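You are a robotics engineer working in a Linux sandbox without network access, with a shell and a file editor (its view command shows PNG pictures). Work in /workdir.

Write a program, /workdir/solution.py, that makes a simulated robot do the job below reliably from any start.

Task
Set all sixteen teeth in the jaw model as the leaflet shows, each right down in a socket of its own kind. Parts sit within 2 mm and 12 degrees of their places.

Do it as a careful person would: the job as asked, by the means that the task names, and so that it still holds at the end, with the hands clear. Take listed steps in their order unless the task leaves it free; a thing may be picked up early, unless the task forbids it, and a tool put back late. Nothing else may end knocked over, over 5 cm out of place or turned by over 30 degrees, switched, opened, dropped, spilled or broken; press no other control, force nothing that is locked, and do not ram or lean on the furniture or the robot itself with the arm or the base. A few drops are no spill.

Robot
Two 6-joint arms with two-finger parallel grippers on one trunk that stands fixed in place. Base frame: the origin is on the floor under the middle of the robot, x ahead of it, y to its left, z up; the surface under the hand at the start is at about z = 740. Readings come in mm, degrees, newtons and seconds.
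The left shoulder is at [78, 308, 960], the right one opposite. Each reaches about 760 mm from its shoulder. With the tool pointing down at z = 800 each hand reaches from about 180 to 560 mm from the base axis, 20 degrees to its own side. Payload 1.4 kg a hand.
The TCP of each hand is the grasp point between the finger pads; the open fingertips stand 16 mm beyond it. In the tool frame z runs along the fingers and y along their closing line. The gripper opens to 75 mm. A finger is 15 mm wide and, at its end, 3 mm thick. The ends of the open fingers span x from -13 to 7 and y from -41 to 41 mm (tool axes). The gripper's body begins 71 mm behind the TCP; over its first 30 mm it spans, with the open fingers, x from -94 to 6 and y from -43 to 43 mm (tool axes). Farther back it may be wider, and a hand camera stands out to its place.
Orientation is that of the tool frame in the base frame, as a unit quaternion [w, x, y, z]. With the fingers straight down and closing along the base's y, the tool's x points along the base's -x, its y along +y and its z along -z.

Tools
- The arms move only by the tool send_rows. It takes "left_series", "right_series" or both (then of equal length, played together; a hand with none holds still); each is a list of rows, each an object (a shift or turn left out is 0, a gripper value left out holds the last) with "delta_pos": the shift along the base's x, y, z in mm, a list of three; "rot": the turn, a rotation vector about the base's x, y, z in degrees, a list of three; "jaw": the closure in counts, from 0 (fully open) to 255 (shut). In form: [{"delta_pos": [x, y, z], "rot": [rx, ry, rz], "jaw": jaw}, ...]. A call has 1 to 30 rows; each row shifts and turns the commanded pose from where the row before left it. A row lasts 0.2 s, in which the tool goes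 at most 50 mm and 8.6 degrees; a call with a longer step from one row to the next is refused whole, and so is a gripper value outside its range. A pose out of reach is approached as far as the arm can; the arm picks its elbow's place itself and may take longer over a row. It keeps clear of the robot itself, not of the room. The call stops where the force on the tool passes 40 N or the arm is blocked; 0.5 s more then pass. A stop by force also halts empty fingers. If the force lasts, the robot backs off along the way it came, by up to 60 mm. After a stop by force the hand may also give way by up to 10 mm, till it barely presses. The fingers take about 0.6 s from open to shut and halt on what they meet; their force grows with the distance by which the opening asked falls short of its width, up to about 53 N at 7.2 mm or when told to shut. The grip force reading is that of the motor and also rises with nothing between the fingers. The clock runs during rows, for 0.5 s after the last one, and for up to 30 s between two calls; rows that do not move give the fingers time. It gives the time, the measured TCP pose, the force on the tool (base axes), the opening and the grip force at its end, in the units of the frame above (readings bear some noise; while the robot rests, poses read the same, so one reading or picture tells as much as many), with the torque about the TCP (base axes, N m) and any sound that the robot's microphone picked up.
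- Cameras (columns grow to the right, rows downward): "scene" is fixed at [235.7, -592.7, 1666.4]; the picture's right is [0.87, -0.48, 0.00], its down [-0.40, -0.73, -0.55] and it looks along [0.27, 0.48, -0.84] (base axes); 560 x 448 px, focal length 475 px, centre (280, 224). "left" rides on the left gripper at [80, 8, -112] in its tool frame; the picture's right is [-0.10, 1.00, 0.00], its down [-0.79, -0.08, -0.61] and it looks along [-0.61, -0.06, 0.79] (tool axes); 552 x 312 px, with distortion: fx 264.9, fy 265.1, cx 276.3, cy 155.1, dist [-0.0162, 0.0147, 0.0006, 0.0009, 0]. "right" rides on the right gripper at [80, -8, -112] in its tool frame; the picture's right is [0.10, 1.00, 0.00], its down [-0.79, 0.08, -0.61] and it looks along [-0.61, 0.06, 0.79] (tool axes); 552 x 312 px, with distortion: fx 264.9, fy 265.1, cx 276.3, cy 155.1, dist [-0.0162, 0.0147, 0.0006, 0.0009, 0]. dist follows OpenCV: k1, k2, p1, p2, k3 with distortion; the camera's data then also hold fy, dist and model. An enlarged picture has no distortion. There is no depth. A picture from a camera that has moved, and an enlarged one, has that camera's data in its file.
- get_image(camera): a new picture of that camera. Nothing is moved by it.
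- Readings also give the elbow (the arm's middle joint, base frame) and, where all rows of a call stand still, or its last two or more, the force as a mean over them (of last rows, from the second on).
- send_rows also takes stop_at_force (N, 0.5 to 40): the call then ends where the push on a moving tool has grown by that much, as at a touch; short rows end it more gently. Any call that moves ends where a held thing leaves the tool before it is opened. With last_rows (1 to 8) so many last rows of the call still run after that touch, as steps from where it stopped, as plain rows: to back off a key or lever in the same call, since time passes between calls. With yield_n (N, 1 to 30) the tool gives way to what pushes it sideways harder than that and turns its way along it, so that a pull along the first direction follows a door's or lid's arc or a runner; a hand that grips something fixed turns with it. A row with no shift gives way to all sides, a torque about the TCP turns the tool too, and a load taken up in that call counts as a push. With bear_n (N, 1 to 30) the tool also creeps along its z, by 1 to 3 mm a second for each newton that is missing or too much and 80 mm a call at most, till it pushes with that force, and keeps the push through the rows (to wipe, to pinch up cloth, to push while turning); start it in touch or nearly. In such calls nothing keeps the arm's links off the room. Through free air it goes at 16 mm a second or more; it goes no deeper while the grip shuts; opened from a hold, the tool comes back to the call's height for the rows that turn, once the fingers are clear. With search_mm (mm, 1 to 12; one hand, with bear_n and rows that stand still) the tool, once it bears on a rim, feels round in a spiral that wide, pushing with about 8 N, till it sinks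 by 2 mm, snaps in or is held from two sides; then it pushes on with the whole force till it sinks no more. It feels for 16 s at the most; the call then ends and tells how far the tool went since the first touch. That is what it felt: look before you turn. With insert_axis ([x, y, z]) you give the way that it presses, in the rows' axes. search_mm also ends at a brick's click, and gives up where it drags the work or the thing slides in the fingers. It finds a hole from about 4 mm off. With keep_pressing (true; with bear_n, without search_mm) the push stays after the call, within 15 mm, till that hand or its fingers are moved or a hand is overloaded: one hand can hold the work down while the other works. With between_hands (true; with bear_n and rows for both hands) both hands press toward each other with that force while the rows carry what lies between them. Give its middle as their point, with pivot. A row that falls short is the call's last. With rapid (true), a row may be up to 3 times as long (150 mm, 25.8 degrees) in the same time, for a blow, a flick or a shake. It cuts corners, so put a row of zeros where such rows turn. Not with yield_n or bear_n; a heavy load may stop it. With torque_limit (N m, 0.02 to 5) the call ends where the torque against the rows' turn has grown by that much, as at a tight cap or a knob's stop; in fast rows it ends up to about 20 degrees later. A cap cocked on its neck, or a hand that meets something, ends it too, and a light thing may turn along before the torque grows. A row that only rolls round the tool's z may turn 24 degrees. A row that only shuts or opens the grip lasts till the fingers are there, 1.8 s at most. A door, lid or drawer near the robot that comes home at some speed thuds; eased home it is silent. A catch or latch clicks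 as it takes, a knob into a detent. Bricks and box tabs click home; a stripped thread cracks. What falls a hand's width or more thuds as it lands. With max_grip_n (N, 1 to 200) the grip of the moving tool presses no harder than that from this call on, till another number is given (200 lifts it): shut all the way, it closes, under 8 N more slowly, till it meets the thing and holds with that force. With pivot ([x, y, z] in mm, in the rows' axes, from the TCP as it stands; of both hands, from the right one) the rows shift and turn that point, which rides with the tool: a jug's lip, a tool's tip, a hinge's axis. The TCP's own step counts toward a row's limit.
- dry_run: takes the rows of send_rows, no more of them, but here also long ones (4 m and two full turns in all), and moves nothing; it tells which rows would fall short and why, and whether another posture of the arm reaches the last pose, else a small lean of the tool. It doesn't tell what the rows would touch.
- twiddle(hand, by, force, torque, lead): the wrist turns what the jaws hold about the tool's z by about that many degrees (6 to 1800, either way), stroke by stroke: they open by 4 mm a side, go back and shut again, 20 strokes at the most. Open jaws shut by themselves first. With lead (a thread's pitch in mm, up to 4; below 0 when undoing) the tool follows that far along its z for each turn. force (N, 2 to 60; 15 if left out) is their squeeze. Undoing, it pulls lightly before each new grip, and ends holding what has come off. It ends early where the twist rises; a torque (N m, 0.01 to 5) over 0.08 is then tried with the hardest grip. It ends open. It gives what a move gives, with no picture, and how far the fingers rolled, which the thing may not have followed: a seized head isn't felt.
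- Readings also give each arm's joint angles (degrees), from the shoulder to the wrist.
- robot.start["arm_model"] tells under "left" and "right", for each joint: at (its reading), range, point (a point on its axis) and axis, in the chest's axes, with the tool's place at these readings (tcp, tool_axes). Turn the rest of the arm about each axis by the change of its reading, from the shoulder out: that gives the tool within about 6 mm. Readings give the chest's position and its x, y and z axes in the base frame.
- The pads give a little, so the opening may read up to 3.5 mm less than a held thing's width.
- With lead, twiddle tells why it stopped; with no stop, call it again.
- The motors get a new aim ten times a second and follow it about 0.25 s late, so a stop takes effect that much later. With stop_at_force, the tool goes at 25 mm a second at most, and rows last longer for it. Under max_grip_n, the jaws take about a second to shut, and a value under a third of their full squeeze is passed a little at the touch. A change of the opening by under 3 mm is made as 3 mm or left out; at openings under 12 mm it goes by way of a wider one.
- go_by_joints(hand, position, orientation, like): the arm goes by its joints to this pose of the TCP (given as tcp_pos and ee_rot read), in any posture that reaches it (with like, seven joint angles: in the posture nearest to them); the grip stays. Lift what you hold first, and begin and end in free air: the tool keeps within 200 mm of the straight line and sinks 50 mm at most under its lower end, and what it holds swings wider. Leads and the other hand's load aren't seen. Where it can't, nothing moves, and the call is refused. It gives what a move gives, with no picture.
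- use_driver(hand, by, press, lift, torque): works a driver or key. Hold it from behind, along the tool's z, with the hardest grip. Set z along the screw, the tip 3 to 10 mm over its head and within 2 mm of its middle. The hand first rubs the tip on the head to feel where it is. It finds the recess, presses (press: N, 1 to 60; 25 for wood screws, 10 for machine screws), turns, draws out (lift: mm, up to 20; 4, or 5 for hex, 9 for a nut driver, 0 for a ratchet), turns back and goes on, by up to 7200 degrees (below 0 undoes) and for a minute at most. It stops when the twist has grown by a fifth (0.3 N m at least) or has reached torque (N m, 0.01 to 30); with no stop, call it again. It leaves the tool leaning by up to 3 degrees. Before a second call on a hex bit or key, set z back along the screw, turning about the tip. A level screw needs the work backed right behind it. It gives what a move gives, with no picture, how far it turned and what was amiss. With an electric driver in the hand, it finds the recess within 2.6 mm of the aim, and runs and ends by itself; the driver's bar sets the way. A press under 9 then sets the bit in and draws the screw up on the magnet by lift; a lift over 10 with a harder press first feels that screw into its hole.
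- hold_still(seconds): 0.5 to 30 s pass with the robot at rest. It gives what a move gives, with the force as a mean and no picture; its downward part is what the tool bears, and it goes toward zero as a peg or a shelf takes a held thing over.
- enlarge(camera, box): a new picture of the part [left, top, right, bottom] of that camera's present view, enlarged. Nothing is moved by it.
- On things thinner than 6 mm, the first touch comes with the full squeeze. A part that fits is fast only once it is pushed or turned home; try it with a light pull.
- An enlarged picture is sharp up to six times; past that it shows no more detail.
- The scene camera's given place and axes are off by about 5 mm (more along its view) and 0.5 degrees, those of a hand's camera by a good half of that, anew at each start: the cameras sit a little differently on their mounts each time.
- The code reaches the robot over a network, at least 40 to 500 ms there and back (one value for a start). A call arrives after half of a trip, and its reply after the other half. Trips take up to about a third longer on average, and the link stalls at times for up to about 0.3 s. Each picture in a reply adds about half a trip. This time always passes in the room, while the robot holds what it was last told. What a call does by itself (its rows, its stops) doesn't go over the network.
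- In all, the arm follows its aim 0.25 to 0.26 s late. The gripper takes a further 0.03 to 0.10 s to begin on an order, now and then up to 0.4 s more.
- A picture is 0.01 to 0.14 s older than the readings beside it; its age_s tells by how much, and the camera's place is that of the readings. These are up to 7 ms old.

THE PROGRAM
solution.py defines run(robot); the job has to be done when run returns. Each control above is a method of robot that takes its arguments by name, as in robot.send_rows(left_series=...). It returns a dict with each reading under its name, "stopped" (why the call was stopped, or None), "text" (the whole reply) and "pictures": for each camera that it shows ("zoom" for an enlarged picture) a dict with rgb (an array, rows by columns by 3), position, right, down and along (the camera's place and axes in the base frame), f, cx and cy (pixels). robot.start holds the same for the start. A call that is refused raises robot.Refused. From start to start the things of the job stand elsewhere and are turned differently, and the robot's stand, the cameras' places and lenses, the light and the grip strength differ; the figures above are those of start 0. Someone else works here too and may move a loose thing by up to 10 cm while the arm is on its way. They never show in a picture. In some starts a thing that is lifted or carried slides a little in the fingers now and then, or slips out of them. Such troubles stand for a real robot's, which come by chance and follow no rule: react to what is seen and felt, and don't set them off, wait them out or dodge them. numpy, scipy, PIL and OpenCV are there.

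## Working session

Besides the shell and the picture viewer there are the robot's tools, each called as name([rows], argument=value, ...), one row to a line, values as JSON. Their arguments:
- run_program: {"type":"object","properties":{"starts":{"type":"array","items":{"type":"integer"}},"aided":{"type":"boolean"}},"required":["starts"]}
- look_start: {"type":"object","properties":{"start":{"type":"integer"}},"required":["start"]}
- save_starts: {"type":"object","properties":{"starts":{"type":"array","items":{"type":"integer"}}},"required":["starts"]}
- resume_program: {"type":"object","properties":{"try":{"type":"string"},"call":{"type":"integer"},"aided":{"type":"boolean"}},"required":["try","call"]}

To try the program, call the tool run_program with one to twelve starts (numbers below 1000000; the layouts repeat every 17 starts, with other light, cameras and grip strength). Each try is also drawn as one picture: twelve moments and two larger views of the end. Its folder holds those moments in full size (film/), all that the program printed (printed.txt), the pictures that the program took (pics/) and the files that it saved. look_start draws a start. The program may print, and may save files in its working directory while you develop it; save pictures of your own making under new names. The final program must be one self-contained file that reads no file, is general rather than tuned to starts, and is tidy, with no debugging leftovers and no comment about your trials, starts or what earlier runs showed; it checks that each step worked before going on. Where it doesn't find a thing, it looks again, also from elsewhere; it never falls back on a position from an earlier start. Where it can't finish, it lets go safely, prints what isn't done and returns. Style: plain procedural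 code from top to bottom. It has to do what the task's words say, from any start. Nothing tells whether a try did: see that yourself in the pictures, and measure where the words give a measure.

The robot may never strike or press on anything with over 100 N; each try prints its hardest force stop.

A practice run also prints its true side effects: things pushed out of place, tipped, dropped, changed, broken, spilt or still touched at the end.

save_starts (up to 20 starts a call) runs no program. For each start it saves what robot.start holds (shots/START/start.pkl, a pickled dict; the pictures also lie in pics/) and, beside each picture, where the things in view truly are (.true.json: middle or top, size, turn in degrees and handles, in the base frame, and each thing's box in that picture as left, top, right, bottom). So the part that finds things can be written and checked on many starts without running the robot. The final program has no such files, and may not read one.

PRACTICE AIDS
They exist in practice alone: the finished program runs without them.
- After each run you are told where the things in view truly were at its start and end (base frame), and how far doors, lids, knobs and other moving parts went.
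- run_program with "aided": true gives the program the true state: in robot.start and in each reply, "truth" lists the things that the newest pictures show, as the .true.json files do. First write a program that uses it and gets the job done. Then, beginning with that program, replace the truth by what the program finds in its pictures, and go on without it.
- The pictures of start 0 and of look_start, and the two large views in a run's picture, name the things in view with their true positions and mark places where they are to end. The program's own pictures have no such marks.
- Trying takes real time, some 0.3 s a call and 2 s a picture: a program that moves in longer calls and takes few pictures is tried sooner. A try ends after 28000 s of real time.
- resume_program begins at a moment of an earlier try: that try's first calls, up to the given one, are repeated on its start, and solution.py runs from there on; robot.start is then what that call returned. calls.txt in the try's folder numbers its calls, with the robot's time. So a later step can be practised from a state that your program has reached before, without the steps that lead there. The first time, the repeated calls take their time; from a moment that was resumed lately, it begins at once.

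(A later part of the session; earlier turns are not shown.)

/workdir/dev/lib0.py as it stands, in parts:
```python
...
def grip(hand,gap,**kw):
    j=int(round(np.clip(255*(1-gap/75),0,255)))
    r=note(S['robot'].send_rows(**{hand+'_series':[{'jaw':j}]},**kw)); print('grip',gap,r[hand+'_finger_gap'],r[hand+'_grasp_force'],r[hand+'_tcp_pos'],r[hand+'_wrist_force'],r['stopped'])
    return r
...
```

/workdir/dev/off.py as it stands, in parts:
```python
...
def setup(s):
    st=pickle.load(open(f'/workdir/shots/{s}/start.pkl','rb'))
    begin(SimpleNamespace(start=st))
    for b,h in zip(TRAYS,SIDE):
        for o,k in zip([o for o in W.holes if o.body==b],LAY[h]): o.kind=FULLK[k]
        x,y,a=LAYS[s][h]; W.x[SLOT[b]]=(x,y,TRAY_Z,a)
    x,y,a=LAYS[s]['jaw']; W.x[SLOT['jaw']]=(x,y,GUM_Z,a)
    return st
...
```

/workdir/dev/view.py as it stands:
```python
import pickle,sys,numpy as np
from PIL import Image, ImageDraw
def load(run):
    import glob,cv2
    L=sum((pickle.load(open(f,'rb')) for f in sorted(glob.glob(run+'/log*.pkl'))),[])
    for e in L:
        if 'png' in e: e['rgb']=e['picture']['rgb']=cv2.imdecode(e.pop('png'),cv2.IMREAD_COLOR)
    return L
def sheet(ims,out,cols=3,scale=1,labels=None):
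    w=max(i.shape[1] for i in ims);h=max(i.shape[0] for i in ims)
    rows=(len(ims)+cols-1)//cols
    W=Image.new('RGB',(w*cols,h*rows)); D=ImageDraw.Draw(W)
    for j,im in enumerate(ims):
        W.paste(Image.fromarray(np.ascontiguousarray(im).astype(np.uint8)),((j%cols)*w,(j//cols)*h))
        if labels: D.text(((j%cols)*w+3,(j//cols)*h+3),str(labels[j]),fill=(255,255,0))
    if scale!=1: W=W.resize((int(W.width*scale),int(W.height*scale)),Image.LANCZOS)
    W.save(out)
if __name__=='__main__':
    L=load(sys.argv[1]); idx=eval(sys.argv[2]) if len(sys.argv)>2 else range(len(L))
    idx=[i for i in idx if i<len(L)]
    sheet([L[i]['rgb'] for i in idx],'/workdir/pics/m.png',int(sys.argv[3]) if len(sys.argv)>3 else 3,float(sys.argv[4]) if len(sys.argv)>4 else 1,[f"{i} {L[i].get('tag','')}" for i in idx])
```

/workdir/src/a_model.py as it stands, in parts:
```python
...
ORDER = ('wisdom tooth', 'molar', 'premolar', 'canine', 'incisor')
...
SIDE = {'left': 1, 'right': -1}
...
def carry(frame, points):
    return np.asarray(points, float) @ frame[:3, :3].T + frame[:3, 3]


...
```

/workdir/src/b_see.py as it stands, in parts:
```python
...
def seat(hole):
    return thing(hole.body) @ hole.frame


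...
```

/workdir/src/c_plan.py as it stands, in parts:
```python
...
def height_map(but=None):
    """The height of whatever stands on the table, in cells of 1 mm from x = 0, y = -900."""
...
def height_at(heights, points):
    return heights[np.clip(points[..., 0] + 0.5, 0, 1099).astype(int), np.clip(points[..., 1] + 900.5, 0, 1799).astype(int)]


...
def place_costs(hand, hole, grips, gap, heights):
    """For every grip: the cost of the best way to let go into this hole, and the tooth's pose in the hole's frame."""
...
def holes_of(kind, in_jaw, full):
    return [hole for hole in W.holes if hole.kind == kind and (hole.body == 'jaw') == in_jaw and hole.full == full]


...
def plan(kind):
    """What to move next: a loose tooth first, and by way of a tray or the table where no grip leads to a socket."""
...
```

```bash
cd /workdir && cat src/a_model.py && cat dev/off.py && cat dev/ed.py && ls dev runs
```

```text
"""Set sixteen teeth from two trays into the jaw model, in the order of the leaflet."""
import itertools
from types import SimpleNamespace

import cv2
import numpy as np
from scipy.optimize import linear_sum_assignment
from scipy.spatial.transform import Rotation

# ---------------------------------------------------------------- the things (mm, degrees)

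ORDER = ('wisdom tooth', 'molar', 'premolar', 'canine', 'incisor')
WISDOM, MOLAR, PREMOLAR, CANINE, INCISOR = ORDER
TABLE_Z, BASE_Z, TRAY_Z, GUM_Z = LEVELS = 740.0, 753.0, 776.0, 802.0

# A tooth's frame: origin in the middle of its neck, x along the row of teeth, z up.
# A crown is a stack of rounded rectangles: height, half size in x, half size in y.
CROWN = {
    WISDOM: [(0, 10.8, 11.5), (2.5, 12.6, 12.5), (7, 13.5, 13.6), (11.5, 13.5, 13.4),
             (15.5, 12.8, 12.8), (18.5, 9.6, 9.7), (20, 6, 7.3)],
    MOLAR: [(0, 13.8, 13.3), (3, 16, 14.7), (7.5, 16.9, 15.6), (12.5, 17, 15.3),
            (16.5, 16.3, 14.9), (20, 13, 11.9), (22, 8.6, 7.4)],
    PREMOLAR: [(0, 7.1, 10.7), (3.5, 9.8, 11.9), (8.5, 10.7, 12.6), (14, 10.7, 12.5),
               (19, 9, 12), (23, 3.3, 9), (25, 0.3, 5.6)],
    CANINE: [(0, 7.1, 9.4), (4.5, 9.1, 10.7), (11.5, 10.5, 11), (17.5, 10.6, 9.7),
             (24.5, 8.1, 6.4), (29.5, 4.5, 3.4), (33, 0.8, 0.7)],
    INCISOR: [(0, 5.6, 7.7), (3.5, 6.4, 8.6), (9.5, 7.3, 9), (15.5, 7.9, 7.3),
              (21.5, 8.1, 4.3), (26, 8.1, 2.4), (28, 6.8, 0.5)],
}
SQUARENESS = {WISDOM: 3.2, MOLAR: 3.2, PREMOLAR: 2.8, CANINE: 2.5, INCISOR: 2.5}
ROOT = 27.7   # length; it tapers from the neck to a flat tip of these half sizes
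TIP = {WISDOM: (5.1, 5.3), MOLAR: (7.2, 7), PREMOLAR: (3.3, 5), CANINE: (3.5, 4.5), INCISOR: (2.4, 3.4)}
MOUTH = {WISDOM: (11.8, 12.5), MOLAR: (14.6, 14.1), PREMOLAR: (7.95, 11.6), CANINE: (8, 10.4), INCISOR: (6.5, 8.65)}

# One half of the jaw; origin between the front sockets, x to the back: kind, x, y, turn.
SOCKETS = [(INCISOR, 0.0, 10.5, 82.4), (INCISOR, 5.7, 30.6, 64.0), (CANINE, 20.3, 48.5, 37.8),
           (PREMOLAR, 41.5, 61.2, 26.4), (PREMOLAR, 63.5, 70.8, 19.8), (MOLAR, 92.7, 79.7, 15.7),
           (MOLAR, 128.5, 89.0, 13.2), (WISDOM, 161.1, 96.4, 12.4)]
TRAY_HALF = (116, 66)
TRAY_HOLES = [(x, y) for y in (-33, 33) for x in (-87, -29, 29, 87)]
TRAYS = ('tray 1', 'tray 2')

# ---------------------------------------------------------------- the robot

SIDE = {'left': 1, 'right': -1}
WRIST = np.array([-44, 0, -166.3])   # in the tool's frame
UPPER_ARM, FOREARM, ELBOW_BEND, WRIST_LINK = 264.0, 252.2, 13.77, 74.0
LIMITS = np.array([(-147, -87, 3, -87.5, 3, -117.5), (172, 117, 174, 87.5, 177, 117.5)])
# As the elbow straightens through these readings, the shift between the read and the true tool fades by these shares.
ELBOWS, FADE = np.array([62, 47, 38, 26]), np.array([0.2, 0.5, 0.3])
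PLAY = np.array([0.1, 0.03, 0, 0, 0, 0])   # how far each joint trails its reading after a move
# A finger's sections: tool z, x of its back edge, thickness. Its front edge is at x = 7.
FINGER = np.array([(16, -6, 3), (6, -13, 4), (0, -19, 5), (-15, -33, 10), (-33, -52, 19), (-44, -72, 27), (-52, -90, 33)])
SQUEEZE = 1.4   # by this much the opening reads less than a held tooth's width
# Corners of a fingertip: tool x, distance outward from the pad, tool z.
FINGERTIP = np.array([(5.9, 0, 15.1), (-4.6, 0, 15.7), (6.6, 1, 15.6), (6.5, 2.9, 15.8), (-6, 1, 16),
                      (7, 0, -8), (6.8, 6.5, -8), (-24.7, 0, -8.2)])


# ---------------------------------------------------------------- geometry

def turn(vector):
    return cv2.Rodrigues(np.radians(np.asarray(vector, float)))[0]


def turn_of(rotation):
    return np.degrees(cv2.Rodrigues(np.ascontiguousarray(rotation))[0].ravel())


def pose(place=(0, 0, 0), rotation=np.eye(3)):
    result = np.eye(4)
    result[:3, :3], result[:3, 3] = rotation, place
    return result


def nudge(values):
    """The pose of a shift and a turn, six numbers."""
    return pose(values[:3], turn(values[3:]))


def flat(x, y, z, yaw):
    return pose((x, y, z), turn([0, 0, yaw]))


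def inverse(frame):
    return pose(-frame[:3, 3] @ frame[:3, :3], frame[:3, :3].T)


def carry(frame, points):
    return np.asarray(points, float) @ frame[:3, :3].T + frame[:3, 3]


def raised(frame, height):
    return pose((0, 0, height)) @ frame


def pointing(yaw, pitch, roll=0):
    """Fingers down, then leant away from the camera by pitch and sideways by roll."""
    return turn([0, 0, yaw]) @ turn([0, -pitch, 0]) @ turn([roll, 0, 0]) @ np.diag([-1.0, 1, -1])


def rings(sections, power=2.8):
    """Points round a stack of rounded rectangles."""
    angle = np.linspace(0, 2 * np.pi, 24, endpoint=False)
    c, s = np.cos(angle), np.sin(angle)
    radius = (abs(c) ** power + abs(s) ** power) ** (-1 / power)
    return np.concatenate([np.stack([a * radius * c, b * radius * s, z + 0 * c], 1) for z, a, b in sections])


def crown_points(kind):
    return rings(CROWN[kind], SQUARENESS[kind])


def root_points(kind, length=ROOT):
    neck = np.array(CROWN[kind][0])
    return rings([neck, neck + (np.array([-ROOT, *TIP[kind]]) - neck) * length / ROOT], 2.4)


def tooth_points(kind):
    return np.vstack([crown_points(kind), root_points(kind)])


def width(kind, axis):
    """Across the row of teeth (axis 0) or along it (axis 1)."""
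    return 2 * max(section[2 - axis] for section in CROWN[kind])


# ---------------------------------------------------------------- kinematics

def forward(hand, q):
    """The tool's pose at these joint angles."""
    side = SIDE[hand]
    lean = np.radians([q[1], q[1] + q[2] - ELBOW_BEND, q[1] + q[2] + q[3]])
    links = np.array([UPPER_ARM, FOREARM, WRIST_LINK])
    swing = turn([0, 0, -side * q[0]])
    wrist = np.array([60, side * 300, 960]) + swing @ [20 + links @ np.sin(lean), 0, links @ np.cos(lean)]
    rotation = (swing @ turn([0, np.degrees(lean[2]) - 180, 0]) @ turn([side * (q[4] - 90), 0, 0])
                @ turn([0, 0, side * q[5]]) @ np.diag([-1.0, 1, -1]))
    return pose(wrist - rotation @ WRIST, rotation)


def joints(hand, frame):
    """Joint angles for one pose or an array of poses, and the reach that is left over."""
    side, rotation = SIDE[hand], frame[..., :3, :3]
    wrist = frame[..., :3, 3] + rotation @ WRIST - [60, side * 300, 960]
    swing = np.arctan2(wrist[..., 1], wrist[..., 0])
    c, s = np.cos(swing)[..., None], np.sin(swing)[..., None]
    out = c * rotation[..., 0, :] + s * rotation[..., 1, :]
    across = c * rotation[..., 1, :] - s * rotation[..., 0, :]
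    up = rotation[..., 2, :]
    lean = np.arctan2(out[..., 2], up[..., 2]) % (2 * np.pi)
    r = np.hypot(wrist[..., 0], wrist[..., 1]) - 20 - WRIST_LINK * np.sin(lean)
    z = wrist[..., 2] - WRIST_LINK * np.cos(lean)
    bend = np.arccos(np.clip((r * r + z * z - UPPER_ARM ** 2 - FOREARM ** 2) / (2 * UPPER_ARM * FOREARM), -1, 1))
    upper = np.arctan2(r, z) - np.arctan2(FOREARM * np.sin(bend), UPPER_ARM + FOREARM * np.cos(bend))
    axis = np.sin(lean)[..., None] * up - np.cos(lean)[..., None] * out
    q = np.stack([-side * swing, upper, bend, lean - upper - bend, side * np.arcsin(np.clip(across[..., 2], -1, 1)),
                  -side * np.arctan2(axis[..., 1], -axis[..., 0])], -1)
    return np.degrees(q) + [0, 0, ELBOW_BEND, -ELBOW_BEND, 90, 0], UPPER_ARM + FOREARM - np.hypot(r, z)

import sys,pickle,time,copy; sys.path.insert(0,'/workdir/dev')
from view import load,sheet
for f in ('a_model','b_see','c_plan','d_move','e_job'): exec(open(f'/workdir/src/{f}.py').read())
np.set_printoptions(suppress=True,linewidth=170,precision=2)
LAYS=pickle.load(open('/workdir/dev/layouts.pkl','rb'))
FULLK={'mol':MOLAR,'inc':INCISOR,'pre':PREMOLAR,'wis':WISDOM,'can':CANINE}
LAY={'left':['mol','inc','pre','wis','can','mol','inc','pre'],'right':['pre','mol','inc','can','wis','inc','pre','mol']}
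def setup(s):
    st=pickle.load(open(f'/workdir/shots/{s}/start.pkl','rb'))
    begin(SimpleNamespace(start=st))
    for b,h in zip(TRAYS,SIDE):
        for o,k in zip([o for o in W.holes if o.body==b],LAY[h]): o.kind=FULLK[k]
        x,y,a=LAYS[s][h]; W.x[SLOT[b]]=(x,y,TRAY_Z,a)
    x,y,a=LAYS[s]['jaw']; W.x[SLOT['jaw']]=(x,y,GUM_Z,a)
    return st
def shotof(p): return develop(p['cam'],p,p['state'].get(p['cam']+'_finger_gap',0))
def restore(e):
    W.loose=W.astray=W.unsure=W.checked=None; W.failed=[]; W.times_laid=0; vars(W).update(copy.deepcopy(e['state'])); W.random=np.random.default_rng(0); c=W.cov.copy()
    sh=develop(e['cam'],e['picture'],e['gap']); W.cov=c; return sh
def overlay(shot,lines,k=2):
    im=cv2.resize(np.clip(shot.rgb,0,255).astype(np.uint8),None,fx=k,fy=k,interpolation=cv2.INTER_CUBIC)
    for l in lines:
        o=find_edges(shot,l,2.5)
        for u,e in zip(l.uv,o): cv2.circle(im,(int(u[0]*k),int(u[1]*k)),1,(0,255,0) if abs(e)<max(.7*l.scale,.7) else (255,0,0) if np.isfinite(e) else (255,255,0),-1 )
    return im
def sub(f,*pairs):
    p=f'/workdir/src/{f}.py' if '/' not in f else f; s=open(p).read()
    for a,b in zip(pairs[::2],pairs[1::2]):
        assert s.count(a)>=1,(f,a[:70]); s=s.replace(a,b)
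    open(p,'w').write(s)
def between(f,a,b,new):
    p=f'/workdir/src/{f}.py'; s=open(p).read(); i=s.index(a); j=s.index(b,i) if b else len(s)
    open(p,'w').write(s[:i]+new+s[j:])
dev:
ba.py
ba2.py
baf.py
cases.py
chk.py
e1.py
e10.py
e2.py
e3.py
e4.py
e5.py
e6.py
e7.py
e8.py
e9.py
ed.py
env.py
final_a.py
findjaw.py
fitjaw.py
fitjaw2.py
hooks.py
jawfit.pkl
jawposes.pkl
keep.pkl
kin1.pkl
kin1.py
kin2.pkl
kin2.py
kin3.py
kin4.py
kin5.py
last.sh
layouts.pkl
lays.py
lib0.py
lib1.py
lib2.py
loose0.py
meas.py
meas_012_start0.pkl
meas_012_start10.pkl
meas_012_start11.pkl
meas_012_start12.pkl
meas_012_start2.pkl
meas_012_start3.pkl
meas_012_start4.pkl
meas_012_start5.pkl
meas_012_start6.pkl
meas_012_start7.pkl
meas_012_start8.pkl
meas_012_start9.pkl
models.py
models2.py
n1.py
n2.py
off.py
ov.py
plan0.py
plan1.py
reach.py
rect.py
replay.py
rolls.pkl
seat.pkl
src_v1
src_v2
src_v3
t1.py
t10.py
t11.py
t12.py
t13.py
t14.py
t15.py
t16.py
t17.py
t18.py
t19.py
t2.py
t20.py
t21.py
t22.py
t23.py
t24.py
t25.py
t26.py
t27.py
t28.py
t29.py
t3.py
t30.pkl
t30.py
t31.py
t32.py
t33.py
t34.py
t35.py
t36.py
t4.py
t40.py
t41.py
t42.py
t43.py
t44.py
t45.py
t46.py
t47.py
t48.py
t5.py
t6.py
t7.py
t8.py
t9.py
view.py

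runs:
002_start1
003_start0
004_start0
005_start0
006_start0
007_start0
008_start0
008_start16
008_start2
008_start7
009_start1
010_start0
010_start1
011_start0
011_start2
011_start3
011_start4
011_start5
011_start6
011_start7
011_start8
012_start0
012_start10
012_start11
012_start12
012_start2
012_start3
012_start4
012_start5
012_start6
012_start7
012_start8
012_start9
013_start11
013_start12
013_start7
014_start1001
014_start123456
014_start20
014_start24
014_start29
014_start30
014_start31
014_start32
014_start5002
014_start77777
015_start0
015_start30
015_start5
015_start8
016_start1001
016_start30
016_start77777
017_start1001
017_start30
017_start77777
018_start0
018_start2
018_start5
018_start8
019_start0
019_start11
019_start2
019_start30
019_start5
019_start7
020_start0
020_start11
020_start2
020_start5
021_start11
021_start12
021_start2
021_start3
021_start5
021_start7
022_start12
022_start2
022_start3
022_start5
023_start12
023_start2
023_start3
023_start5
024_start3400
024_start3402
024_start3404
024_start3406
024_start3408
024_start3410
024_start3412
024_start3414
024_start3415
024_start3416
025_start3404
026_start170004
026_start250001
026_start3401
026_start3403
026_start3405
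026_start3407
026_start3409
026_start3411
026_start3413
026_start510010
026_start654321
026_start888888
027_start170004
027_start3404
028_start170004
```

```bash
cd /workdir && nproc && cat > dev/t50.py <<'EOF'
import sys
exec(open('/workdir/dev/off.py').read())
from multiprocessing import Pool
old_hp = hand_points
def make(rx, ry, rz):
    def hp(hand, gap):
        p = old_hp(hand, gap)
        camera = np.array([83, 8 * SIDE[hand], -112])
        p[-29:-3, :3] = camera + (p[-29:-3, :3] - camera) / 16 * [rx, ry, rz]
        return p
    return hp
def camdist(hand, frame, heights):
    c = carry(frame, [83, 8 * SIDE[hand], -112])
    g = np.mgrid[-70:71:2, -70:71:2, 0:1].reshape(3, -1).T + c
    h = height_at(heights, g)
    g[:, 2] = np.minimum(h, c[2])
    return np.linalg.norm(g - c, axis=1).min()
def job(a):
    global hand_points
    s, r = a
    hand_points = make(*r)
    setup(s)
    out = []
    for kind in ORDER:
        for n in range(10):
            if not holes_of(kind, True, False): break
            m = plan(kind)
            if not m:
                out.append((kind, None)); break
            f = seat(m.source) @ m.grip
            d1 = camdist(m.hand, f, height_map(m.source))
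            m.source.full = False
            cost, rel = place_costs(m.hand, m.target, m.grip[None], np.array([m.width]), height_map())
            d2 = camdist(m.hand, seat(m.target) @ rel[0] @ m.grip, height_map())
            m.target.full = True
            out.append((kind[:3], m.hand[0], m.source.body[-1], m.target.body[:1], round(float(m.cost), 1), int(np.degrees(np.arccos(-f[2, 2]))), int(d1), int(d2)))
    return s, r, out
if __name__ == '__main__':
    rs = eval(sys.argv[1])
    with Pool(4) as p:
        for s, r, out in p.imap(job, [(s, r) for s in range(17) for r in rs]):
            print(s, r, len(out), [o for o in out if o[1] is None or o[4] > 8 or min(o[6:]) < 48 or o[3] != 'j'], flush=True)
EOF
OMP_NUM_THREADS=1 timeout 560 python3 dev/t50.py "[(16,16,16),(16,28,16)]"
```

```text
2
0 (16, 16, 16) 16 [('wis', 'l', '1', 'j', 5.4, 45, 22, 33), ('mol', 'r', '2', 'j', 0.7, 32, 42, 73), ('mol', 'l', '1', 'j', 2.8, 48, 25, 43), ('pre', 'l', '1', 'j', 4.4, 48, 20, 99)]
0 (16, 28, 16) 16 [('wis', 'l', '1', 'j', 5.5, 45, 22, 33), ('mol', 'r', '2', 'j', 0.7, 32, 42, 73), ('mol', 'l', '1', 'j', 2.8, 48, 25, 43), ('pre', 'l', '1', 'j', 4.4, 48, 20, 99)]
1 (16, 16, 16) 16 [('wis', 'r', '2', 'j', 1.1, 42, 30, 50), ('wis', 'l', '1', 'j', 1.2, 45, 75, 43), ('mol', 'r', '2', 'j', 0.8, 36, 37, 66), ('mol', 'l', '1', 'j', 0.9, 39, 34, 59), ('mol', 'l', '1', 'j', 0.7, 32, 46, 79)]
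1 (16, 28, 16) 16 [('wis', 'r', '2', 'j', 1.1, 42, 30, 50), ('wis', 'l', '1', 'j', 1.2, 45, 75, 43), ('mol', 'r', '2', 'j', 0.8, 36, 37, 66), ('mol', 'l', '1', 'j', 0.9, 39, 34, 59), ('mol', 'l', '1', 'j', 0.7, 32, 46, 79)]
2 (16, 16, 16) 16 [('wis', 'l', '1', 'j', 2.8, 45, 23, 47), ('wis', 'r', '2', 'j', 4.9, 54, 52, 29), ('mol', 'l', '1', 'j', 1.2, 42, 31, 52), ('mol', 'r', '2', 'j', 1.8, 50, 59, 32), ('mol', 'r', '2', 'j', 1.1, 45, 23, 58), ('pre', 'r', '2', 'j', 1.0, 42, 47, 77), ('pre', 'r', '2', 'j', 1.0, 39, 32, 91), ('can', 'l', '1', 'j', 1.0, 32, 43, 98)]
2 (16, 28, 16) 16 [('wis', 'l', '1', 'j', 2.8, 45, 23, 47), ('wis', 'r', '2', 'j', 5.0, 54, 52, 29), ('mol', 'l', '1', 'j', 1.2, 42, 31, 52), ('mol', 'r', '2', 'j', 1.9, 50, 59, 32), ('mol', 'r', '2', 'j', 1.1, 45, 23, 58), ('pre', 'r', '2', 'j', 1.0, 42, 47, 77), ('pre', 'r', '2', 'j', 1.0, 39, 32, 91), ('can', 'l', '1', 'j', 1.0, 32, 43, 98)]
3 (16, 16, 16) 16 [('wis', 'r', '2', 'j', 1.0, 42, 29, 50), ('mol', 'l', '1', 'j', 1.6, 54, 52, 26), ('pre', 'l', '1', 'j', 1.1, 45, 39, 73), ('pre', 'l', '1', 'j', 2.0, 50, 16, 82), ('inc', 'l', '1', 'j', 1.3, 45, 39, 81)]
3 (16, 28, 16) 16 [('wis', 'r', '2', 'j', 1.0, 42, 29, 50), ('mol', 'l', '1', 'j', 1.7, 54, 52, 26), ('pre', 'l', '1', 'j', 1.1, 45, 39, 73), ('pre', 'l', '1', 'j', 2.0, 50, 16, 82), ('inc', 'l', '1', 'j', 1.3, 45, 39, 81)]
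4 (16, 16, 16) 16 [('wis', 'r', '2', 'j', 0.9, 36, 35, 65), ('wis', 'l', '1', 'j', 3.0, 48, 20, 37), ('mol', 'l', '1', 'j', 1.2, 45, 70, 45), ('mol', 'l', '1', 'j', 1.0, 39, 35, 68), ('pre', 'l', '1', 'j', 0.8, 36, 42, 85), ('can', 'l', '1', 'j', 0.8, 32, 43, 99)]
4 (16, 28, 16) 16 [('wis', 'r', '2', 'j', 0.9, 36, 35, 65), ('wis', 'l', '1', 'j', 3.1, 48, 20, 37), ('mol', 'l', '1', 'j', 1.2, 45, 70, 45), ('mol', 'l', '1', 'j', 1.0, 39, 35, 68), ('pre', 'l', '1', 'j', 0.8, 36, 42, 85), ('can', 'l', '1', 'j', 0.8, 32, 43, 99)]
5 (16, 16, 16) 16 [('wis', 'l', '1', 'j', 0.8, 36, 37, 65), ('wis', 'r', '2', 'j', 3.8, 48, 38, 37), ('mol', 'r', '2', 'j', 1.3, 48, 23, 38), ('pre', 'l', '1', 'j', 1.2, 45, 23, 74), ('pre', 'r', '2', 'j', 0.9, 36, 38, 93)]
5 (16, 28, 16) 16 [('wis', 'l', '1', 'j', 0.8, 36, 37, 65), ('wis', 'r', '2', 'j', 3.8, 48, 38, 37), ('mol', 'r', '2', 'j', 1.3, 48, 23, 38), ('pre', 'l', '1', 'j', 1.2, 45, 23, 74), ('pre', 'r', '2', 'j', 0.9, 36, 38, 93)]
6 (16, 16, 16) 16 [('wis', 'r', '2', 'j', 5.2, 48, 19, 46), ('mol', 'r', '2', 'j', 1.7, 48, 21, 38), ('mol', 'r', '2', 'j', 1.5, 45, 24, 58), ('pre', 'r', '2', 'j', 1.0, 42, 28, 77)]
6 (16, 28, 16) 16 [('wis', 'r', '2', 'j', 5.3, 48, 19, 46), ('mol', 'r', '2', 'j', 1.7, 48, 21, 38), ('mol', 'r', '2', 'j', 1.5, 45, 24, 58), ('pre', 'r', '2', 'j', 1.0, 42, 28, 77)]
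7 (16, 16, 16) 16 [('wis', 'l', '2', 'j', 0.8, 36, 35, 65), ('wis', 'l', '1', 'j', 1.4, 45, 22, 43), ('inc', 'l', '2', 'j', 1.1, 45, 39, 80)]
7 (16, 28, 16) 16 [('wis', 'l', '2', 'j', 0.8, 36, 35, 65), ('wis', 'l', '1', 'j', 1.4, 45, 22, 43), ('inc', 'l', '2', 'j', 1.1, 45, 39, 80)]
8 (16, 16, 16) 16 [('wis', 'l', '2', 'j', 2.4, 54, 31, 20), ('mol', 'l', '1', 'j', 1.3, 48, 22, 38), ('mol', 'l', '1', 'j', 1.0, 42, 30, 63), ('pre', 'l', '1', 'j', 0.9, 39, 35, 81), ('can', 'l', '1', 'j', 0.8, 36, 37, 96)]
8 (16, 28, 16) 16 [('wis', 'l', '2', 'j', 2.4, 54, 31, 20), ('mol', 'l', '1', 'j', 1.3, 48, 22, 38), ('mol', 'l', '1', 'j', 1.0, 42, 30, 63), ('pre', 'l', '1', 'j', 0.9, 39, 35, 81), ('can', 'l', '1', 'j', 0.8, 36, 37, 96)]
9 (16, 16, 16) 16 [('wis', 'l', '1', 'j', 1.6, 51, 19, 27), ('wis', 'l', '2', 'j', 2.9, 50, 51, 29), ('mol', 'l', '1', 'j', 0.8, 33, 46, 73), ('mol', 'r', '2', 'j', 1.5, 54, 52, 25), ('mol', 'r', '2', 'j', 1.2, 45, 24, 58), ('pre', 'r', '2', 'j', 1.0, 42, 27, 77), ('can', 'l', '1', 'j', 1.0, 42, 27, 110)]
9 (16, 28, 16) 16 [('wis', 'l', '1', 'j', 2.9, 48, 30, 36), ('wis', 'l', '2', 'j', 2.9, 50, 51, 29), ('mol', 'l', '1', 'j', 0.8, 33, 46, 73), ('mol', 'r', '2', 'j', 1.5, 50, 59, 32), ('mol', 'r', '2', 'j', 1.2, 45, 24, 58), ('pre', 'r', '2', 'j', 1.0, 42, 27, 77), ('can', 'l', '1', 'j', 1.0, 42, 27, 110)]
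10 (16, 16, 16) 16 [('wis', 'r', '2', 'j', 1.0, 42, 30, 50), ('wis', 'l', '1', 'j', 5.1, 51, 23, 35), ('mol', 'l', '1', 'j', 3.6, 54, 53, 23), ('mol', 'l', '1', 'j', 1.3, 45, 25, 58), ('pre', 'l', '1', 'j', 1.0, 42, 47, 77), ('pre', 'l', '1', 'j', 1.7, 48, 18, 97), ('can', 'l', '1', 'j', 2.6, 36, 40, 127)]
10 (16, 28, 16) 16 [('wis', 'r', '2', 'j', 1.0, 42, 30, 50), ('wis', 'l', '1', 'j', 5.1, 51, 23, 35), ('mol', 'l', '1', 'j', 4.0, 54, 53, 23), ('mol', 'l', '1', 'j', 1.3, 45, 25, 58), ('pre', 'l', '1', 'j', 1.0, 42, 47, 77), ('pre', 'l', '1', 'j', 1.7, 48, 18, 97), ('can', 'l', '1', 'j', 2.6, 36, 40, 127)]
11 (16, 16, 16) 16 [('wis', 'l', '2', 'j', 1.2, 48, 63, 35), ('mol', 'r', '2', 'j', 1.3, 48, 23, 53), ('pre', 'r', '2', 'j', 1.1, 45, 39, 73)]
11 (16, 28, 16) 16 [('wis', 'l', '2', 'j', 1.2, 48, 63, 35), ('mol', 'r', '2', 'j', 1.3, 48, 23, 53), ('pre', 'r', '2', 'j', 1.1, 45, 39, 73)]
12 (16, 16, 16) 16 [('wis', 'r', '2', 'j', 1.1, 45, 23, 43), ('wis', 'l', '1', 'j', 1.3, 45, 22, 43), ('mol', 'r', '2', 'j', 0.9, 39, 30, 59), ('mol', 'l', '1', 'j', 2.3, 36, 42, 69), ('mol', 'l', '1', 'j', 0.7, 32, 46, 79)]
12 (16, 28, 16) 16 [('wis', 'r', '2', 'j', 1.1, 45, 23, 43), ('wis', 'l', '1', 'j', 1.3, 45, 22, 43), ('mol', 'r', '2', 'j', 0.9, 39, 30, 59), ('mol', 'l', '1', 'j', 2.3, 36, 42, 69), ('mol', 'l', '1', 'j', 0.7, 32, 46, 79)]
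13 (16, 16, 16) 16 [('wis', 'l', '1', 'j', 1.5, 48, 40, 35), ('mol', 'l', '1', 'j', 1.0, 42, 29, 50), ('mol', 'l', '2', 'j', 1.7, 54, 39, 25), ('mol', 'r', '2', 'j', 1.6, 54, 52, 45), ('pre', 'r', '2', 'j', 1.4, 48, 18, 70), ('inc', 'r', '2', 'j', 1.1, 42, 46, 82)]
13 (16, 28, 16) 16 [('wis', 'l', '1', 'j', 1.5, 48, 40, 35), ('mol', 'l', '1', 'j', 1.0, 42, 29, 50), ('mol', 'r', '2', 'j', 1.6, 54, 52, 45), ('mol', 'l', '2', 'j', 1.7, 54, 39, 45), ('pre', 'r', '2', 'j', 1.4, 48, 18, 70), ('inc', 'r', '2', 'j', 1.1, 42, 46, 82)]
14 (16, 16, 16) 16 [('wis', 'r', '2', 'j', 3.0, 48, 19, 36), ('mol', 'l', '1', 'j', 1.4, 50, 59, 32), ('pre', 'l', '1', 'j', 2.9, 45, 22, 83)]
14 (16, 28, 16) 16 [('wis', 'r', '2', 'j', 3.0, 48, 19, 36), ('mol', 'l', '1', 'j', 1.4, 50, 59, 32), ('pre', 'l', '1', 'j', 2.9, 45, 22, 83)]
15 (16, 16, 16) 16 [('wis', 'l', '1', 'j', 1.4, 45, 64, 43), ('wis', 'r', '2', 'j', 5.0, 54, 49, 46), ('mol', 'l', '1', 'j', 0.9, 39, 34, 59), ('mol', 'r', '2', 'j', 1.0, 42, 26, 52), ('mol', 'l', '1', 'j', 0.7, 32, 46, 79), ('pre', 'r', '2', 'j', 0.7, 32, 43, 89)]
15 (16, 28, 16) 16 [('wis', 'l', '1', 'j', 1.4, 45, 64, 43), ('wis', 'r', '2', 'j', 5.0, 54, 49, 46), ('mol', 'l', '1', 'j', 0.9, 39, 34, 59), ('mol', 'r', '2', 'j', 1.0, 42, 26, 52), ('mol', 'l', '1', 'j', 0.7, 32, 46, 79), ('pre', 'r', '2', 'j', 0.7, 32, 43, 89)]
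16 (16, 16, 16) 16 [('wis', 'r', '2', 'j', 0.9, 39, 35, 58), ('wis', 'l', '1', 'j', 2.8, 54, 52, 28), ('mol', 'l', '1', 'j', 1.8, 50, 21, 32), ('mol', 'l', '1', 'j', 1.1, 45, 25, 58), ('can', 'l', '1', 'j', 0.9, 39, 32, 93)]
16 (16, 28, 16) 16 [('wis', 'r', '2', 'j', 0.9, 39, 35, 58), ('wis', 'l', '1', 'j', 2.9, 54, 52, 28), ('mol', 'l', '1', 'j', 1.8, 50, 21, 32), ('mol', 'l', '1', 'j', 1.1, 45, 25, 58), ('can', 'l', '1', 'j', 0.9, 39, 32, 93)]
```

```bash
cd /workdir && ls runs/028_start170004 runs/028_start170004/* runs/027_start170004 | head -70; cat runs/027_start170004/printed.txt | head -30; cat dev/e10.py; head -c 1500 runs/026_start170004/calls.txt
```

```text
runs/028_start170004/calls.txt
runs/028_start170004/film.png
runs/028_start170004/printed.txt
runs/028_start170004/solution.py

runs/027_start170004:
calls.txt
film
film.png
log0.pkl
mov.pkl
pics
printed.txt
solution.py
trace.txt

runs/028_start170004:
calls.txt
film
film.png
pics
printed.txt
solution.py

runs/028_start170004/film:
00_0s.png
01_13s.png
02_26s.png
03_40s.png
04_56s.png
05_73s.png
06_78s.png
07_89s.png
08_102s.png
09_117s.png
10_127s.png
11_134s.png

runs/028_start170004/pics:
094_scene.json
094_scene.png
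095_zoom.json
095_zoom.png
096_right.json
096_right.png
100_left.json
100_left.png
101_zoom.json
101_zoom.png
wisdom tooth: the fingers did not close on the tooth

def experiment(robot):
    begin(robot); survey(); set_teeth(WISDOM)
1 3.4 s send_rows
2 5.8 s send_rows
3 5.9 s get_image
4 13.0 s send_rows
5 13.1 s enlarge
6 13.3 s enlarge
7 20.4 s send_rows
8 25.9 s send_rows
9 26.0 s enlarge
10 26.2 s enlarge
11 30.2 s send_rows
12 30.3 s enlarge
13 34.8 s send_rows
14 34.9 s enlarge
15 36.9 s send_rows
16 37.0 s enlarge
17 40.2 s send_rows
18 40.4 s enlarge
19 41.9 s send_rows
20 42.1 s enlarge
21 43.6 s send_rows
22 43.8 s enlarge
23 50.8 s send_rows
24 51.9 s send_rows
25 56.3 s send_rows
26 56.4 s enlarge
27 60.6 s send_rows
28 60.7 s enlarge
29 64.6 s send_rows
30 64.7 s enlarge
31 67.9 s send_rows
32 68.0 s enlarge
33 72.8 s send_rows
34 73.0 s enlarge
35 74.6 s send_rows
36 74.7 s enlarge
37 76.3 s send_rows
38 76.4 s enlarge
39 78.2 s send_rows
40 83.5 s send_rows
41 83.6 s enlarge
42 85.4 s send_rows
43 85.5 s enlarge
44 86.6 s send_rows
45 87.4 s send_rows
46 88.4 s send_rows
47 89.5 s send_rows
48 90.3 s send_rows
49 91.8 s send_rows
50 93.6 s send_rows
51 93.7 s enlarge
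52 98.3 s send_rows
53 98.5 s enlarge
54 101.2 s send_rows
55 101.3 s enlarge
56 102.3 s send_rows
57 104.2 s send_rows
58 105.5 s send_rows
59 107.4 s send_rows
60 107.5 s enlarge
61 109.0 s send_rows
62 114.4 s send_rows
63 114.5 s enlarge
64 117.3 s send_rows
65 117.4 s enlarge
66 118.4 s send_rows
67 119.4 s send_rows
68 120.3 s send_rows
69 121.1 s send_rows
70 121.9 s send_rows
71 122.8 s send_rows
72 125.2 s send_rows
73 126.4 s send_rows
74 128.7 s send_rows
75 135.3 s send_rows
76 137.4 s send_rows
77 143.6 s send_row
```

```bash
cd /workdir && cat dev/e5.py; cat dev/t48.py; cat dev/view.py
```

```text
_DROP = {'rows': None}
class _Dropper:
    """Opens the fingers for a moment after so many rows, and reports it like a slip."""
    def __init__(s, r): s.r = r; s.start = r.start; s.Refused = r.Refused
    def __getattr__(s, n): return getattr(s.r, n)
    def send_rows(s, **k):
        key = [a for a in k if a.endswith('_series')][0]; rows = k[key]
        if _DROP['rows'] is None or not W.held or any('jaw' in r for r in rows): return s.r.send_rows(**k)
        if _DROP['rows'] >= len(rows):
            _DROP['rows'] -= len(rows); return s.r.send_rows(**k)
        n = _DROP['rows']; _DROP['rows'] = None
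        rows = [dict(r) for r in rows[:n + 3]]; rows[n]['jaw'] = int(255 * (1 - (W.gap[key[:-7]] + 9) / 75))
        s.r.send_rows(**{key: rows}); rep = s.r.send_rows(**{key: [{'jaw': 255}]})
        rep['stopped'] = 'stopped in row 1: the held thing left the tool'
        return rep
exec(open('/workdir/dev/off.py').read())
for run,t0 in (('027_start170004',127.6),('027_start3404',137.7)):
    L=load('/workdir/runs/'+run); sh=restore(L[26]); refresh(sh,'tray 1')
    M=pickle.load(open(f'/workdir/runs/{run}/mov.pkl','rb')); m=min(M,key=lambda m:abs(m[0]-t0))
    T=true_tool('right',joints('right',m[1]['right'][1])[0],W.x)
    print(m[1]['right'][2],'camera in jaw frame',carry(inverse(thing('jaw'))@T,(83,-8,-112)), (inverse(thing('jaw'))@T)[:3,1])
import pickle,sys,numpy as np
from PIL import Image, ImageDraw
def load(run):
    import glob,cv2
    L=sum((pickle.load(open(f,'rb')) for f in sorted(glob.glob(run+'/log*.pkl'))),[])
    for e in L:
        if 'png' in e: e['rgb']=e['picture']['rgb']=cv2.imdecode(e.pop('png'),cv2.IMREAD_COLOR)
    return L
def sheet(ims,out,cols=3,scale=1,labels=None):
    w=max(i.shape[1] for i in ims);h=max(i.shape[0] for i in ims)
    rows=(len(ims)+cols-1)//cols
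    W=Image.new('RGB',(w*cols,h*rows)); D=ImageDraw.Draw(W)
    for j,im in enumerate(ims):
        W.paste(Image.fromarray(np.ascontiguousarray(im).astype(np.uint8)),((j%cols)*w,(j//cols)*h))
        if labels: D.text(((j%cols)*w+3,(j//cols)*h+3),str(labels[j]),fill=(255,255,0))
    if scale!=1: W=W.resize((int(W.width*scale),int(W.height*scale)),Image.LANCZOS)
    W.save(out)
if __name__=='__main__':
    L=load(sys.argv[1]); idx=eval(sys.argv[2]) if len(sys.argv)>2 else range(len(L))
    idx=[i for i in idx if i<len(L)]
    sheet([L[i]['rgb'] for i in idx],'/workdir/pics/m.png',int(sys.argv[3]) if len(sys.argv)>3 else 3,float(sys.argv[4]) if len(sys.argv)>4 else 1,[f"{i} {L[i].get('tag','')}" for i in idx])
```

```bash
cd /workdir && python3 - <<'EOF'
from PIL import Image
a=Image.open('runs/028_start170004/pics/101_zoom.png'); b=Image.open('runs/028_start170004/pics/095_zoom.png'); c=Image.open('start0/pics/000_scene.png')
print(a.size,b.size,c.size)
W=Image.new('RGB',(a.width+b.width,max(a.height,b.height)))
W.paste(a,(0,0));W.paste(b,(a.width,0)); W.save('pics/m.png')
EOF
cat dev/hooks.py; grep -n "" runs/027_start170004/trace.txt | sed -n 55,85p | cut -c1-220
```

```text
(552, 315) (560, 448) (560, 448)


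# ======== development hooks
import pickle, copy, sys, traceback, time
np.set_printoptions(suppress=True, linewidth=170, precision=2)
_LOG = []; _MOV = []; _F = open('trace.txt', 'w'); _T = {'t': 0, 'n': 0}
def _say(*a): print(*a, file=_F, flush=True)
def _hname(h):
    if h is None: return 'None'
    if h.body == 'tooth': return f'loose(root {h.root})'
    return f"{h.body}#{[id(o) for o in W.holes].index(id(h))}:{h.kind[:3]}"
def _state(): return copy.deepcopy({k: v for k, v in vars(W).items() if k not in ('robot', 'random')})
_develop = develop
def develop(camera, picture, gap):
    shot = _develop(camera, picture, gap)
    shot.index = len(_LOG)
    _LOG.append(dict(picture={k: v for k, v in picture.items() if k != 'rgb'}, cam=camera, gap=gap, png=cv2.imencode('.png', picture['rgb'])[1], state=_state(), tag=sys._getframe(2).f_code.co_name, fits=[], truth=_T.get('truth'), call=_T.get('calls')))
    return shot
_accept = accept
def accept(r):
    if _LOG:
        _LOG[r.shot.index]['fits'].append([(l.part.look, l.uv) for l in r.lines])
    d = ''
    for b in sorted({l.part.body for l in r.lines}):
        p = np.concatenate([l.points for l in r.lines if l.part.body == b]).mean(0)
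        a0, a1 = in_camera(r.shot, b, W.x), in_camera(r.shot, b, r.x)
        d += f" {b} moved {carry(inverse(a0) @ a1, p) - p}"
        if b in ('held', 'tooth'): d += f" x {r.x[SLOT['tooth']]}"
    _say(f"   pic {r.shot.index} {sys._getframe(1).f_code.co_name} share {r.share:.2f}/{r.count} att {getattr(r, 'attempt', '')}{d}")
    _accept(r)
_fit = fit
def fit(shot, *a, **k):
    r = _fit(shot, *a, **k); r.shot = shot; return r
_note = note
def note(reply):
    _T['t'] = reply['time']; _T['n'] += 1; _T['r'] = reply
    if reply.get('stopped'): _say('   STOP', reply['stopped'], reply['text'][:300].replace('\n', ' '))
    elif 'text' in reply and any(w in reply['text'] for w in ('short', 'sound', 'heard', 'thud', 'click')): _say('   TEXT', [l for l in reply['text'].split('\n') if any(w in l for w in ('short', 'sound', 'heard', 'thud', 'click'))])
    _note(reply)
    if hasattr(W, 'command'): _MOV.append((reply['time'], {h: (W.command[h].copy(), W.read[h].copy(), reply[h + '_joint angles'], reply[h + '_wrist_force']) for h in SIDE}, W.active))
    return reply
_steer = steer
def steer(hand, *goals, **k):
    goal = goals[-1]; before = goal[:3, 3] - tool(hand)[:3, 3]
    ok = _steer(hand, *goals, **k); t = tool(hand)
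    _say(f"      steer {before} -> {goal[:3, 3] - t[:3, 3]} rot {turn_of(goal[:3, :3] @ t[:3, :3].T)} F {_T['r'][hand + '_wrist_force']} gap {W.gap[hand]} t {_T['t']}")
    return ok
class _Robot:
    def __init__(s, r): s.r = r; s.start = r.start; s.Refused = r.Refused
    def __getattr__(s, n):
        def f(**k):
            rep = getattr(s.r, n)(**k); _T['calls'] = _T.get('calls', 0) + 1; _T['truth'] = rep.get('truth'); return rep
        return f
_pick = pick
def pick(move):
    _say(f"PICK call {_T['calls']} t {_T['t']} {move.hand} {_hname(move.source)} -> {_hname(move.target)} grip rot {turn_of(move.grip[:3, :3])} open {move.opening:.0f} cost {move.cost:.1f} seat {seat(move.source)[:3, 3]} axis {seat(move.source)[:3, 2]} -> {move.target and seat(move.target)[:3, 3]}")
    return _pick(move)
_place_costs = place_costs
def place_costs(hand, hole, grips, *a):
    c, f = _place_costs(hand, hole, grips, *a)
    if len(grips) == 1: _say(f"  PLACE cost {c} at {f[0][:3, 3]} rot {turn_of(f[0][:3, :3])} gap {W.gap[hand]}")
    return c, f
def _traced(name, show):
    f = globals()[name]
    def g(*a, **k):
        t0 = time.process_time()
        try: r = f(*a, **k)
        except Trouble as e:
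            _say(f'  TROUBLE in {name}: {e} (call {_T.get("calls")})'); raise
        _say(f'  {name.upper()} [{time.process_time() - t0:.1f}s call {_T.get("calls")}]', show(r, *a)); return r
    globals()[name] = g
_traced('measure_tooth', lambda r, kind, place, first: f"{r} at {place} -> " + (f"{thing('tooth')[:3, 3]} axis {thing('tooth')[:3, 2]} loose {bool(W.loose)}" if r else ''))
_traced('find_tooth', lambda r, kind: r)
_traced('lay_down', lambda r, hand: f'{W.astray}')
_traced('insert', lambda r, hand, hole, release: _hname(hole))
_traced('check_seat', lambda r, hole, shots: f'{_hname(hole)} {r}')
_traced('find_again', lambda r, hand, body: f'{body} {W.x[SLOT[body]]}')
_traced('inspect_jaw', lambda r: '')
_traced('back_off', lambda r: '')
_traced('plan', lambda r, kind: '')
_fit_loose = fit_loose
def fit_loose(shots, *a):
    t0 = time.process_time(); r = _fit_loose(shots, *a)
    _say(f"   loose pics {[s.index for s in shots]} share {r.share:.2f} {getattr(r, 'place', '')} root {r.loose.root if r.share else ''} [{time.process_time() - t0:.1f}s]")
    return r
_run = run
def run(robot):
    try: (experiment if 'experiment' in globals() else _run)(_Robot(robot))
    except BaseException: print(traceback.format_exc()[-200:]); _say(traceback.format_exc())
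    finally:
        _say('END', _T['t'], {k: W.x[v].round(1).tolist() for k, v in SLOT.items()})
        _say('SEATS', [(h.kind[:3], seat(h)[:3, 3].round(1).tolist(), round(turn_of(seat(h)[:3, :3])[2])) for h in W.holes if h.body == 'jaw'])
        for k in range(0, len(_LOG), 60): pickle.dump(_LOG[k:k + 60], open(f'log{k // 60}.pkl', 'wb'))
        pickle.dump(_MOV, open('mov.pkl', 'wb'))
55:      steer [ 0.  0. 66.] -> [ 5.94 -1.52 25.27] rot [-0.09 -0.41 -2.61] F [1.0, 0.2, -1.0] gap 10.0 t 133.5
56:  BACK_OFF [0.0s call 78] 
57:   pic 27 refresh share 0.89/561 att  tray 1 moved [-2.88 -0.6   0.43]
58:   loose pics [27] share 1.00 [471.   141.3  776.61] root 0 [1.9s]
59:   pic 28 refresh share 0.85/483 att  tray 1 moved [ 1.77 -0.06  1.36]
60:   pic 29 refresh share 0.82/622 att  tray 1 moved [ 0.69 -0.36 -2.15]
61:   pic 30 refresh share 0.81/582 att  tray 1 moved [-1.14 -0.08  1.29]
62:   loose pics [27, 28, 29, 30] share 0.99 [470.58 140.4  777.03] root 0 [2.1s]
63:  MEASURE_TOOTH [2.5s call 88] True at [471.   141.3  776.61] -> [470.58 140.4  777.03] axis [ 0.07 -0.04  1.  ] loose False
64:  FIND_TOOTH [4.6s call 88] True
65:  PLAN [0.4s call 88] 
66:PICK call 88 t 162.8 left tray 1#19:wis -> jaw#7:wis grip rot [  5.13 131.59 -11.51] open 37 cost 4.6 seat [471.43 140.   775.98] axis [0. 0. 1.] -> [669.67  24.47 801.99]
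67:   pic 31 refresh share 0.76/253 att  tray 1 moved [ 0.54 -0.37  0.68]
68:      steer [ -8.7  -58.06 -14.75] -> [-2.52 -0.97 -2.02] rot [-0.15  0.86 -0.09] F [0.6, 0.3, 1.3] gap 37.0 t 176.7
69:   pic 32 refresh share 0.80/172 att  tray 1 moved [-0.33  0.81 -0.72]
70:      steer [-1.77 -0.63 -4.77] -> [-0.29 -0.5  -1.67] rot [-0.12  0.16 -0.01] F [-0.4, -0.1, 0.9] gap 37.0 t 177.7
71:      steer [ -0.29  -0.5  -24.67] -> [ 0.28 -1.25 -0.54] rot [ 0.01 -0.06  0.01] F [1.4, -0.5, 0.2] gap 37.0 t 179.0
72:      steer [ 0.28 -1.25 -1.54] -> [ 1.   -0.17  0.15] rot [ 0.2  -0.3  -0.14] F [-1.8, -0.8, 0.7] gap 37.0 t 179.8
73:      steer [ 1.   -0.17  0.15] -> [0.45 0.35 0.39] rot [ 0.3  -0.07 -0.13] F [0.2, -0.2, -0.1] gap 37.0 t 180.7
74:      steer [ 0.  0. 44.] -> [0.64 0.59 6.53] rot [-0.08 -0.61  0.12] F [-1.2, 0.2, -0.6] gap 26.2 t 183.9
75:   pic 33 see_held share 0.67/102 att  held moved [0.64 0.02 0.83] x [ 0.54  0.04  0.81 -0.58 -1.12 -0.03]
76:  PLACE cost [1.35] at [0. 0. 4.] rot [0. 0. 0.] gap 26.2
77:   pic 34 refresh share 0.89/294 att  jaw moved [ 0.24 -0.96  0.82]
78:      steer [105.43   0.04 -37.99] -> [ 2.3   2.45 -1.17] rot [-0.07 -0.1   0.12] F [0.8, -0.7, -0.8] gap 26.2 t 194.1
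79:   pic 35 refresh share 1.00/77 att  jaw moved [-0.39  1.57  2.69]
80:   pic 35 see_held share 0.51/102 att  held moved [-0.44  0.03 -0.05] x [-0.33  0.01 -0.11 -0.09  1.01 -0.09]
81:      steer [ 2.19  4.27 -3.9 ] -> [-0.67  0.25 -2.05] rot [0.38 0.43 0.42] F [-1.1, 0.7, 0.7] gap 26.2 t 195.3
82:      steer [-0.67  0.25 -2.05] -> [-1.42 -0.55  0.14] rot [-0.12  0.06 -0.12] F [-1.8, 0.3, -0.9] gap 26.2 t 196.2
83:      steer [-1.42 -0.55  0.14] -> [-0.14 -0.96  3.52] rot [-0.29 -0.2  -0.08] F [-0.1, 0.9, -0.4] gap 26.2 t 197.0
84:      steer [-0.14 -0.96  3.52] -> [ 0.89 -1.35  4.27] rot [-0.25 -0.35  0.13] F [8.2, -4.4, -0.4] gap 26.2 t 198.0
85:      steer [  0.89  -1.35 -25.73] -> [-1.41 -0.01 -5.81] rot [ 0.14  0.31 -0.17] F [-6.3, 3.7, -0.2] gap 26.2 t 199.8
```

View /workdir/pics/m.png

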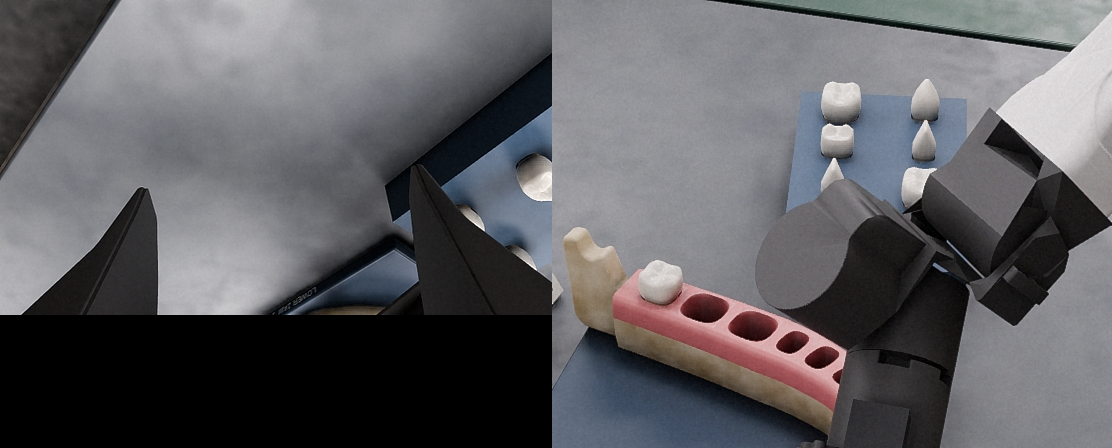

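```bash
cd /workdir && sed -n 1,75p src/b_see.py
```

```text
# ---------------------------------------------------------------- what is believed
# One Kalman filter holds all that is uncertain: each arm's joint errors, base and camera mount,
# the scene camera's place, the places of jaw and trays, and the pose of one tooth, held or lying loose.

SPREAD = {'scene': [6, 6, 6, 0.5, 0.5, 0.5], 'tooth': [1, 1, 1, 1, 1, 1]}
for _name in ('jaw',) + TRAYS:
    SPREAD[_name] = [15, 15, 0.5, 4]
for _name in SIDE:
    SPREAD[_name + ' joints'] = [1.2, 1.5, 1.5, 3, 2.5, 2.5]
    SPREAD[_name + ' base'] = [10, 8, 6, 0.3, 0.3, 0.3]
    SPREAD[_name + ' camera'] = [4, 4, 5, 0.3, 0.3, 0.3]
for _name in SIDE:
    SPREAD[_name + ' stretch'] = [3, 3, 2] * len(FADE)
_ends = np.cumsum([len(spread) for spread in SPREAD.values()])
SLOT = {name: np.arange(end - len(SPREAD[name]), end) for name, end in zip(SPREAD, _ends)}

W = SimpleNamespace()   # the robot, the belief and the state of the job


def believe(name, values, spread):
    """Forget what was known of this part of the belief and start from these values."""
    slot = SLOT[name]
    W.x[slot] = values
    W.cov[slot, :] = W.cov[:, slot] = 0
    W.cov[slot, slot] = np.square(spread)


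def drift(name, variance):
    W.cov[SLOT[name], SLOT[name]] += variance


def stretch(hand, q, x):
    """The further shift of the tool with the elbow nearly straight."""
    stages = np.clip((q[..., 2:3] - ELBOWS[:-1]) / np.diff(ELBOWS), 0, 1)
    return stages @ (x[SLOT[hand + ' stretch']].reshape(-1, 3) - np.outer(FADE, x[SLOT[hand + ' base'][:3]]))


def true_tool(hand, q, x):
    return pose(stretch(hand, q, x)) @ nudge(x[SLOT[hand + ' base']]) @ forward(hand, q + x[SLOT[hand + ' joints']])


def read_joints(hand, frames, rounds=12):
    """The readings at which the tool truly is at these poses, and the reach left over."""
    base, aim = inverse(nudge(W.x[SLOT[hand + ' base']])), frames.copy()
    for _ in range(rounds):
        q, spare = joints(hand, base @ aim)
        q -= W.x[SLOT[hand + ' joints']]
        aim[..., :3, 3] += 0.8 * (frames[..., :3, 3] - stretch(hand, q, W.x) - aim[..., :3, 3])
    return q + W.play[hand], spare


def thing(name, x=None):
    """The pose of jaw, tray or loose tooth in the room; of a held tooth, in the tool's frame."""
    values = (W.x if x is None else x)[SLOT[name]]
    return W.tooth @ nudge(values) if name == 'tooth' else flat(*values)


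def seat(hole):
    return thing(hole.body) @ hole.frame


def camera_pose(shot, x):
    if shot.camera == 'scene':
        return shot.frame @ nudge(x[SLOT['scene']])
    return true_tool(shot.camera, shot.q, x) @ W.mount[shot.camera] @ nudge(x[SLOT[shot.camera + ' camera']])


def in_camera(shot, body, x):
    """A body's pose in the frame of the camera that took the shot."""
    if body in ('tool', 'held'):
        tool = inverse(W.mount[shot.camera] @ nudge(x[SLOT[shot.camera + ' camera']]))
        return tool if body == 'tool' else tool @ thing('tooth', x)
    return inverse(camera_pose(shot, x)) @ thing(body, x)
```

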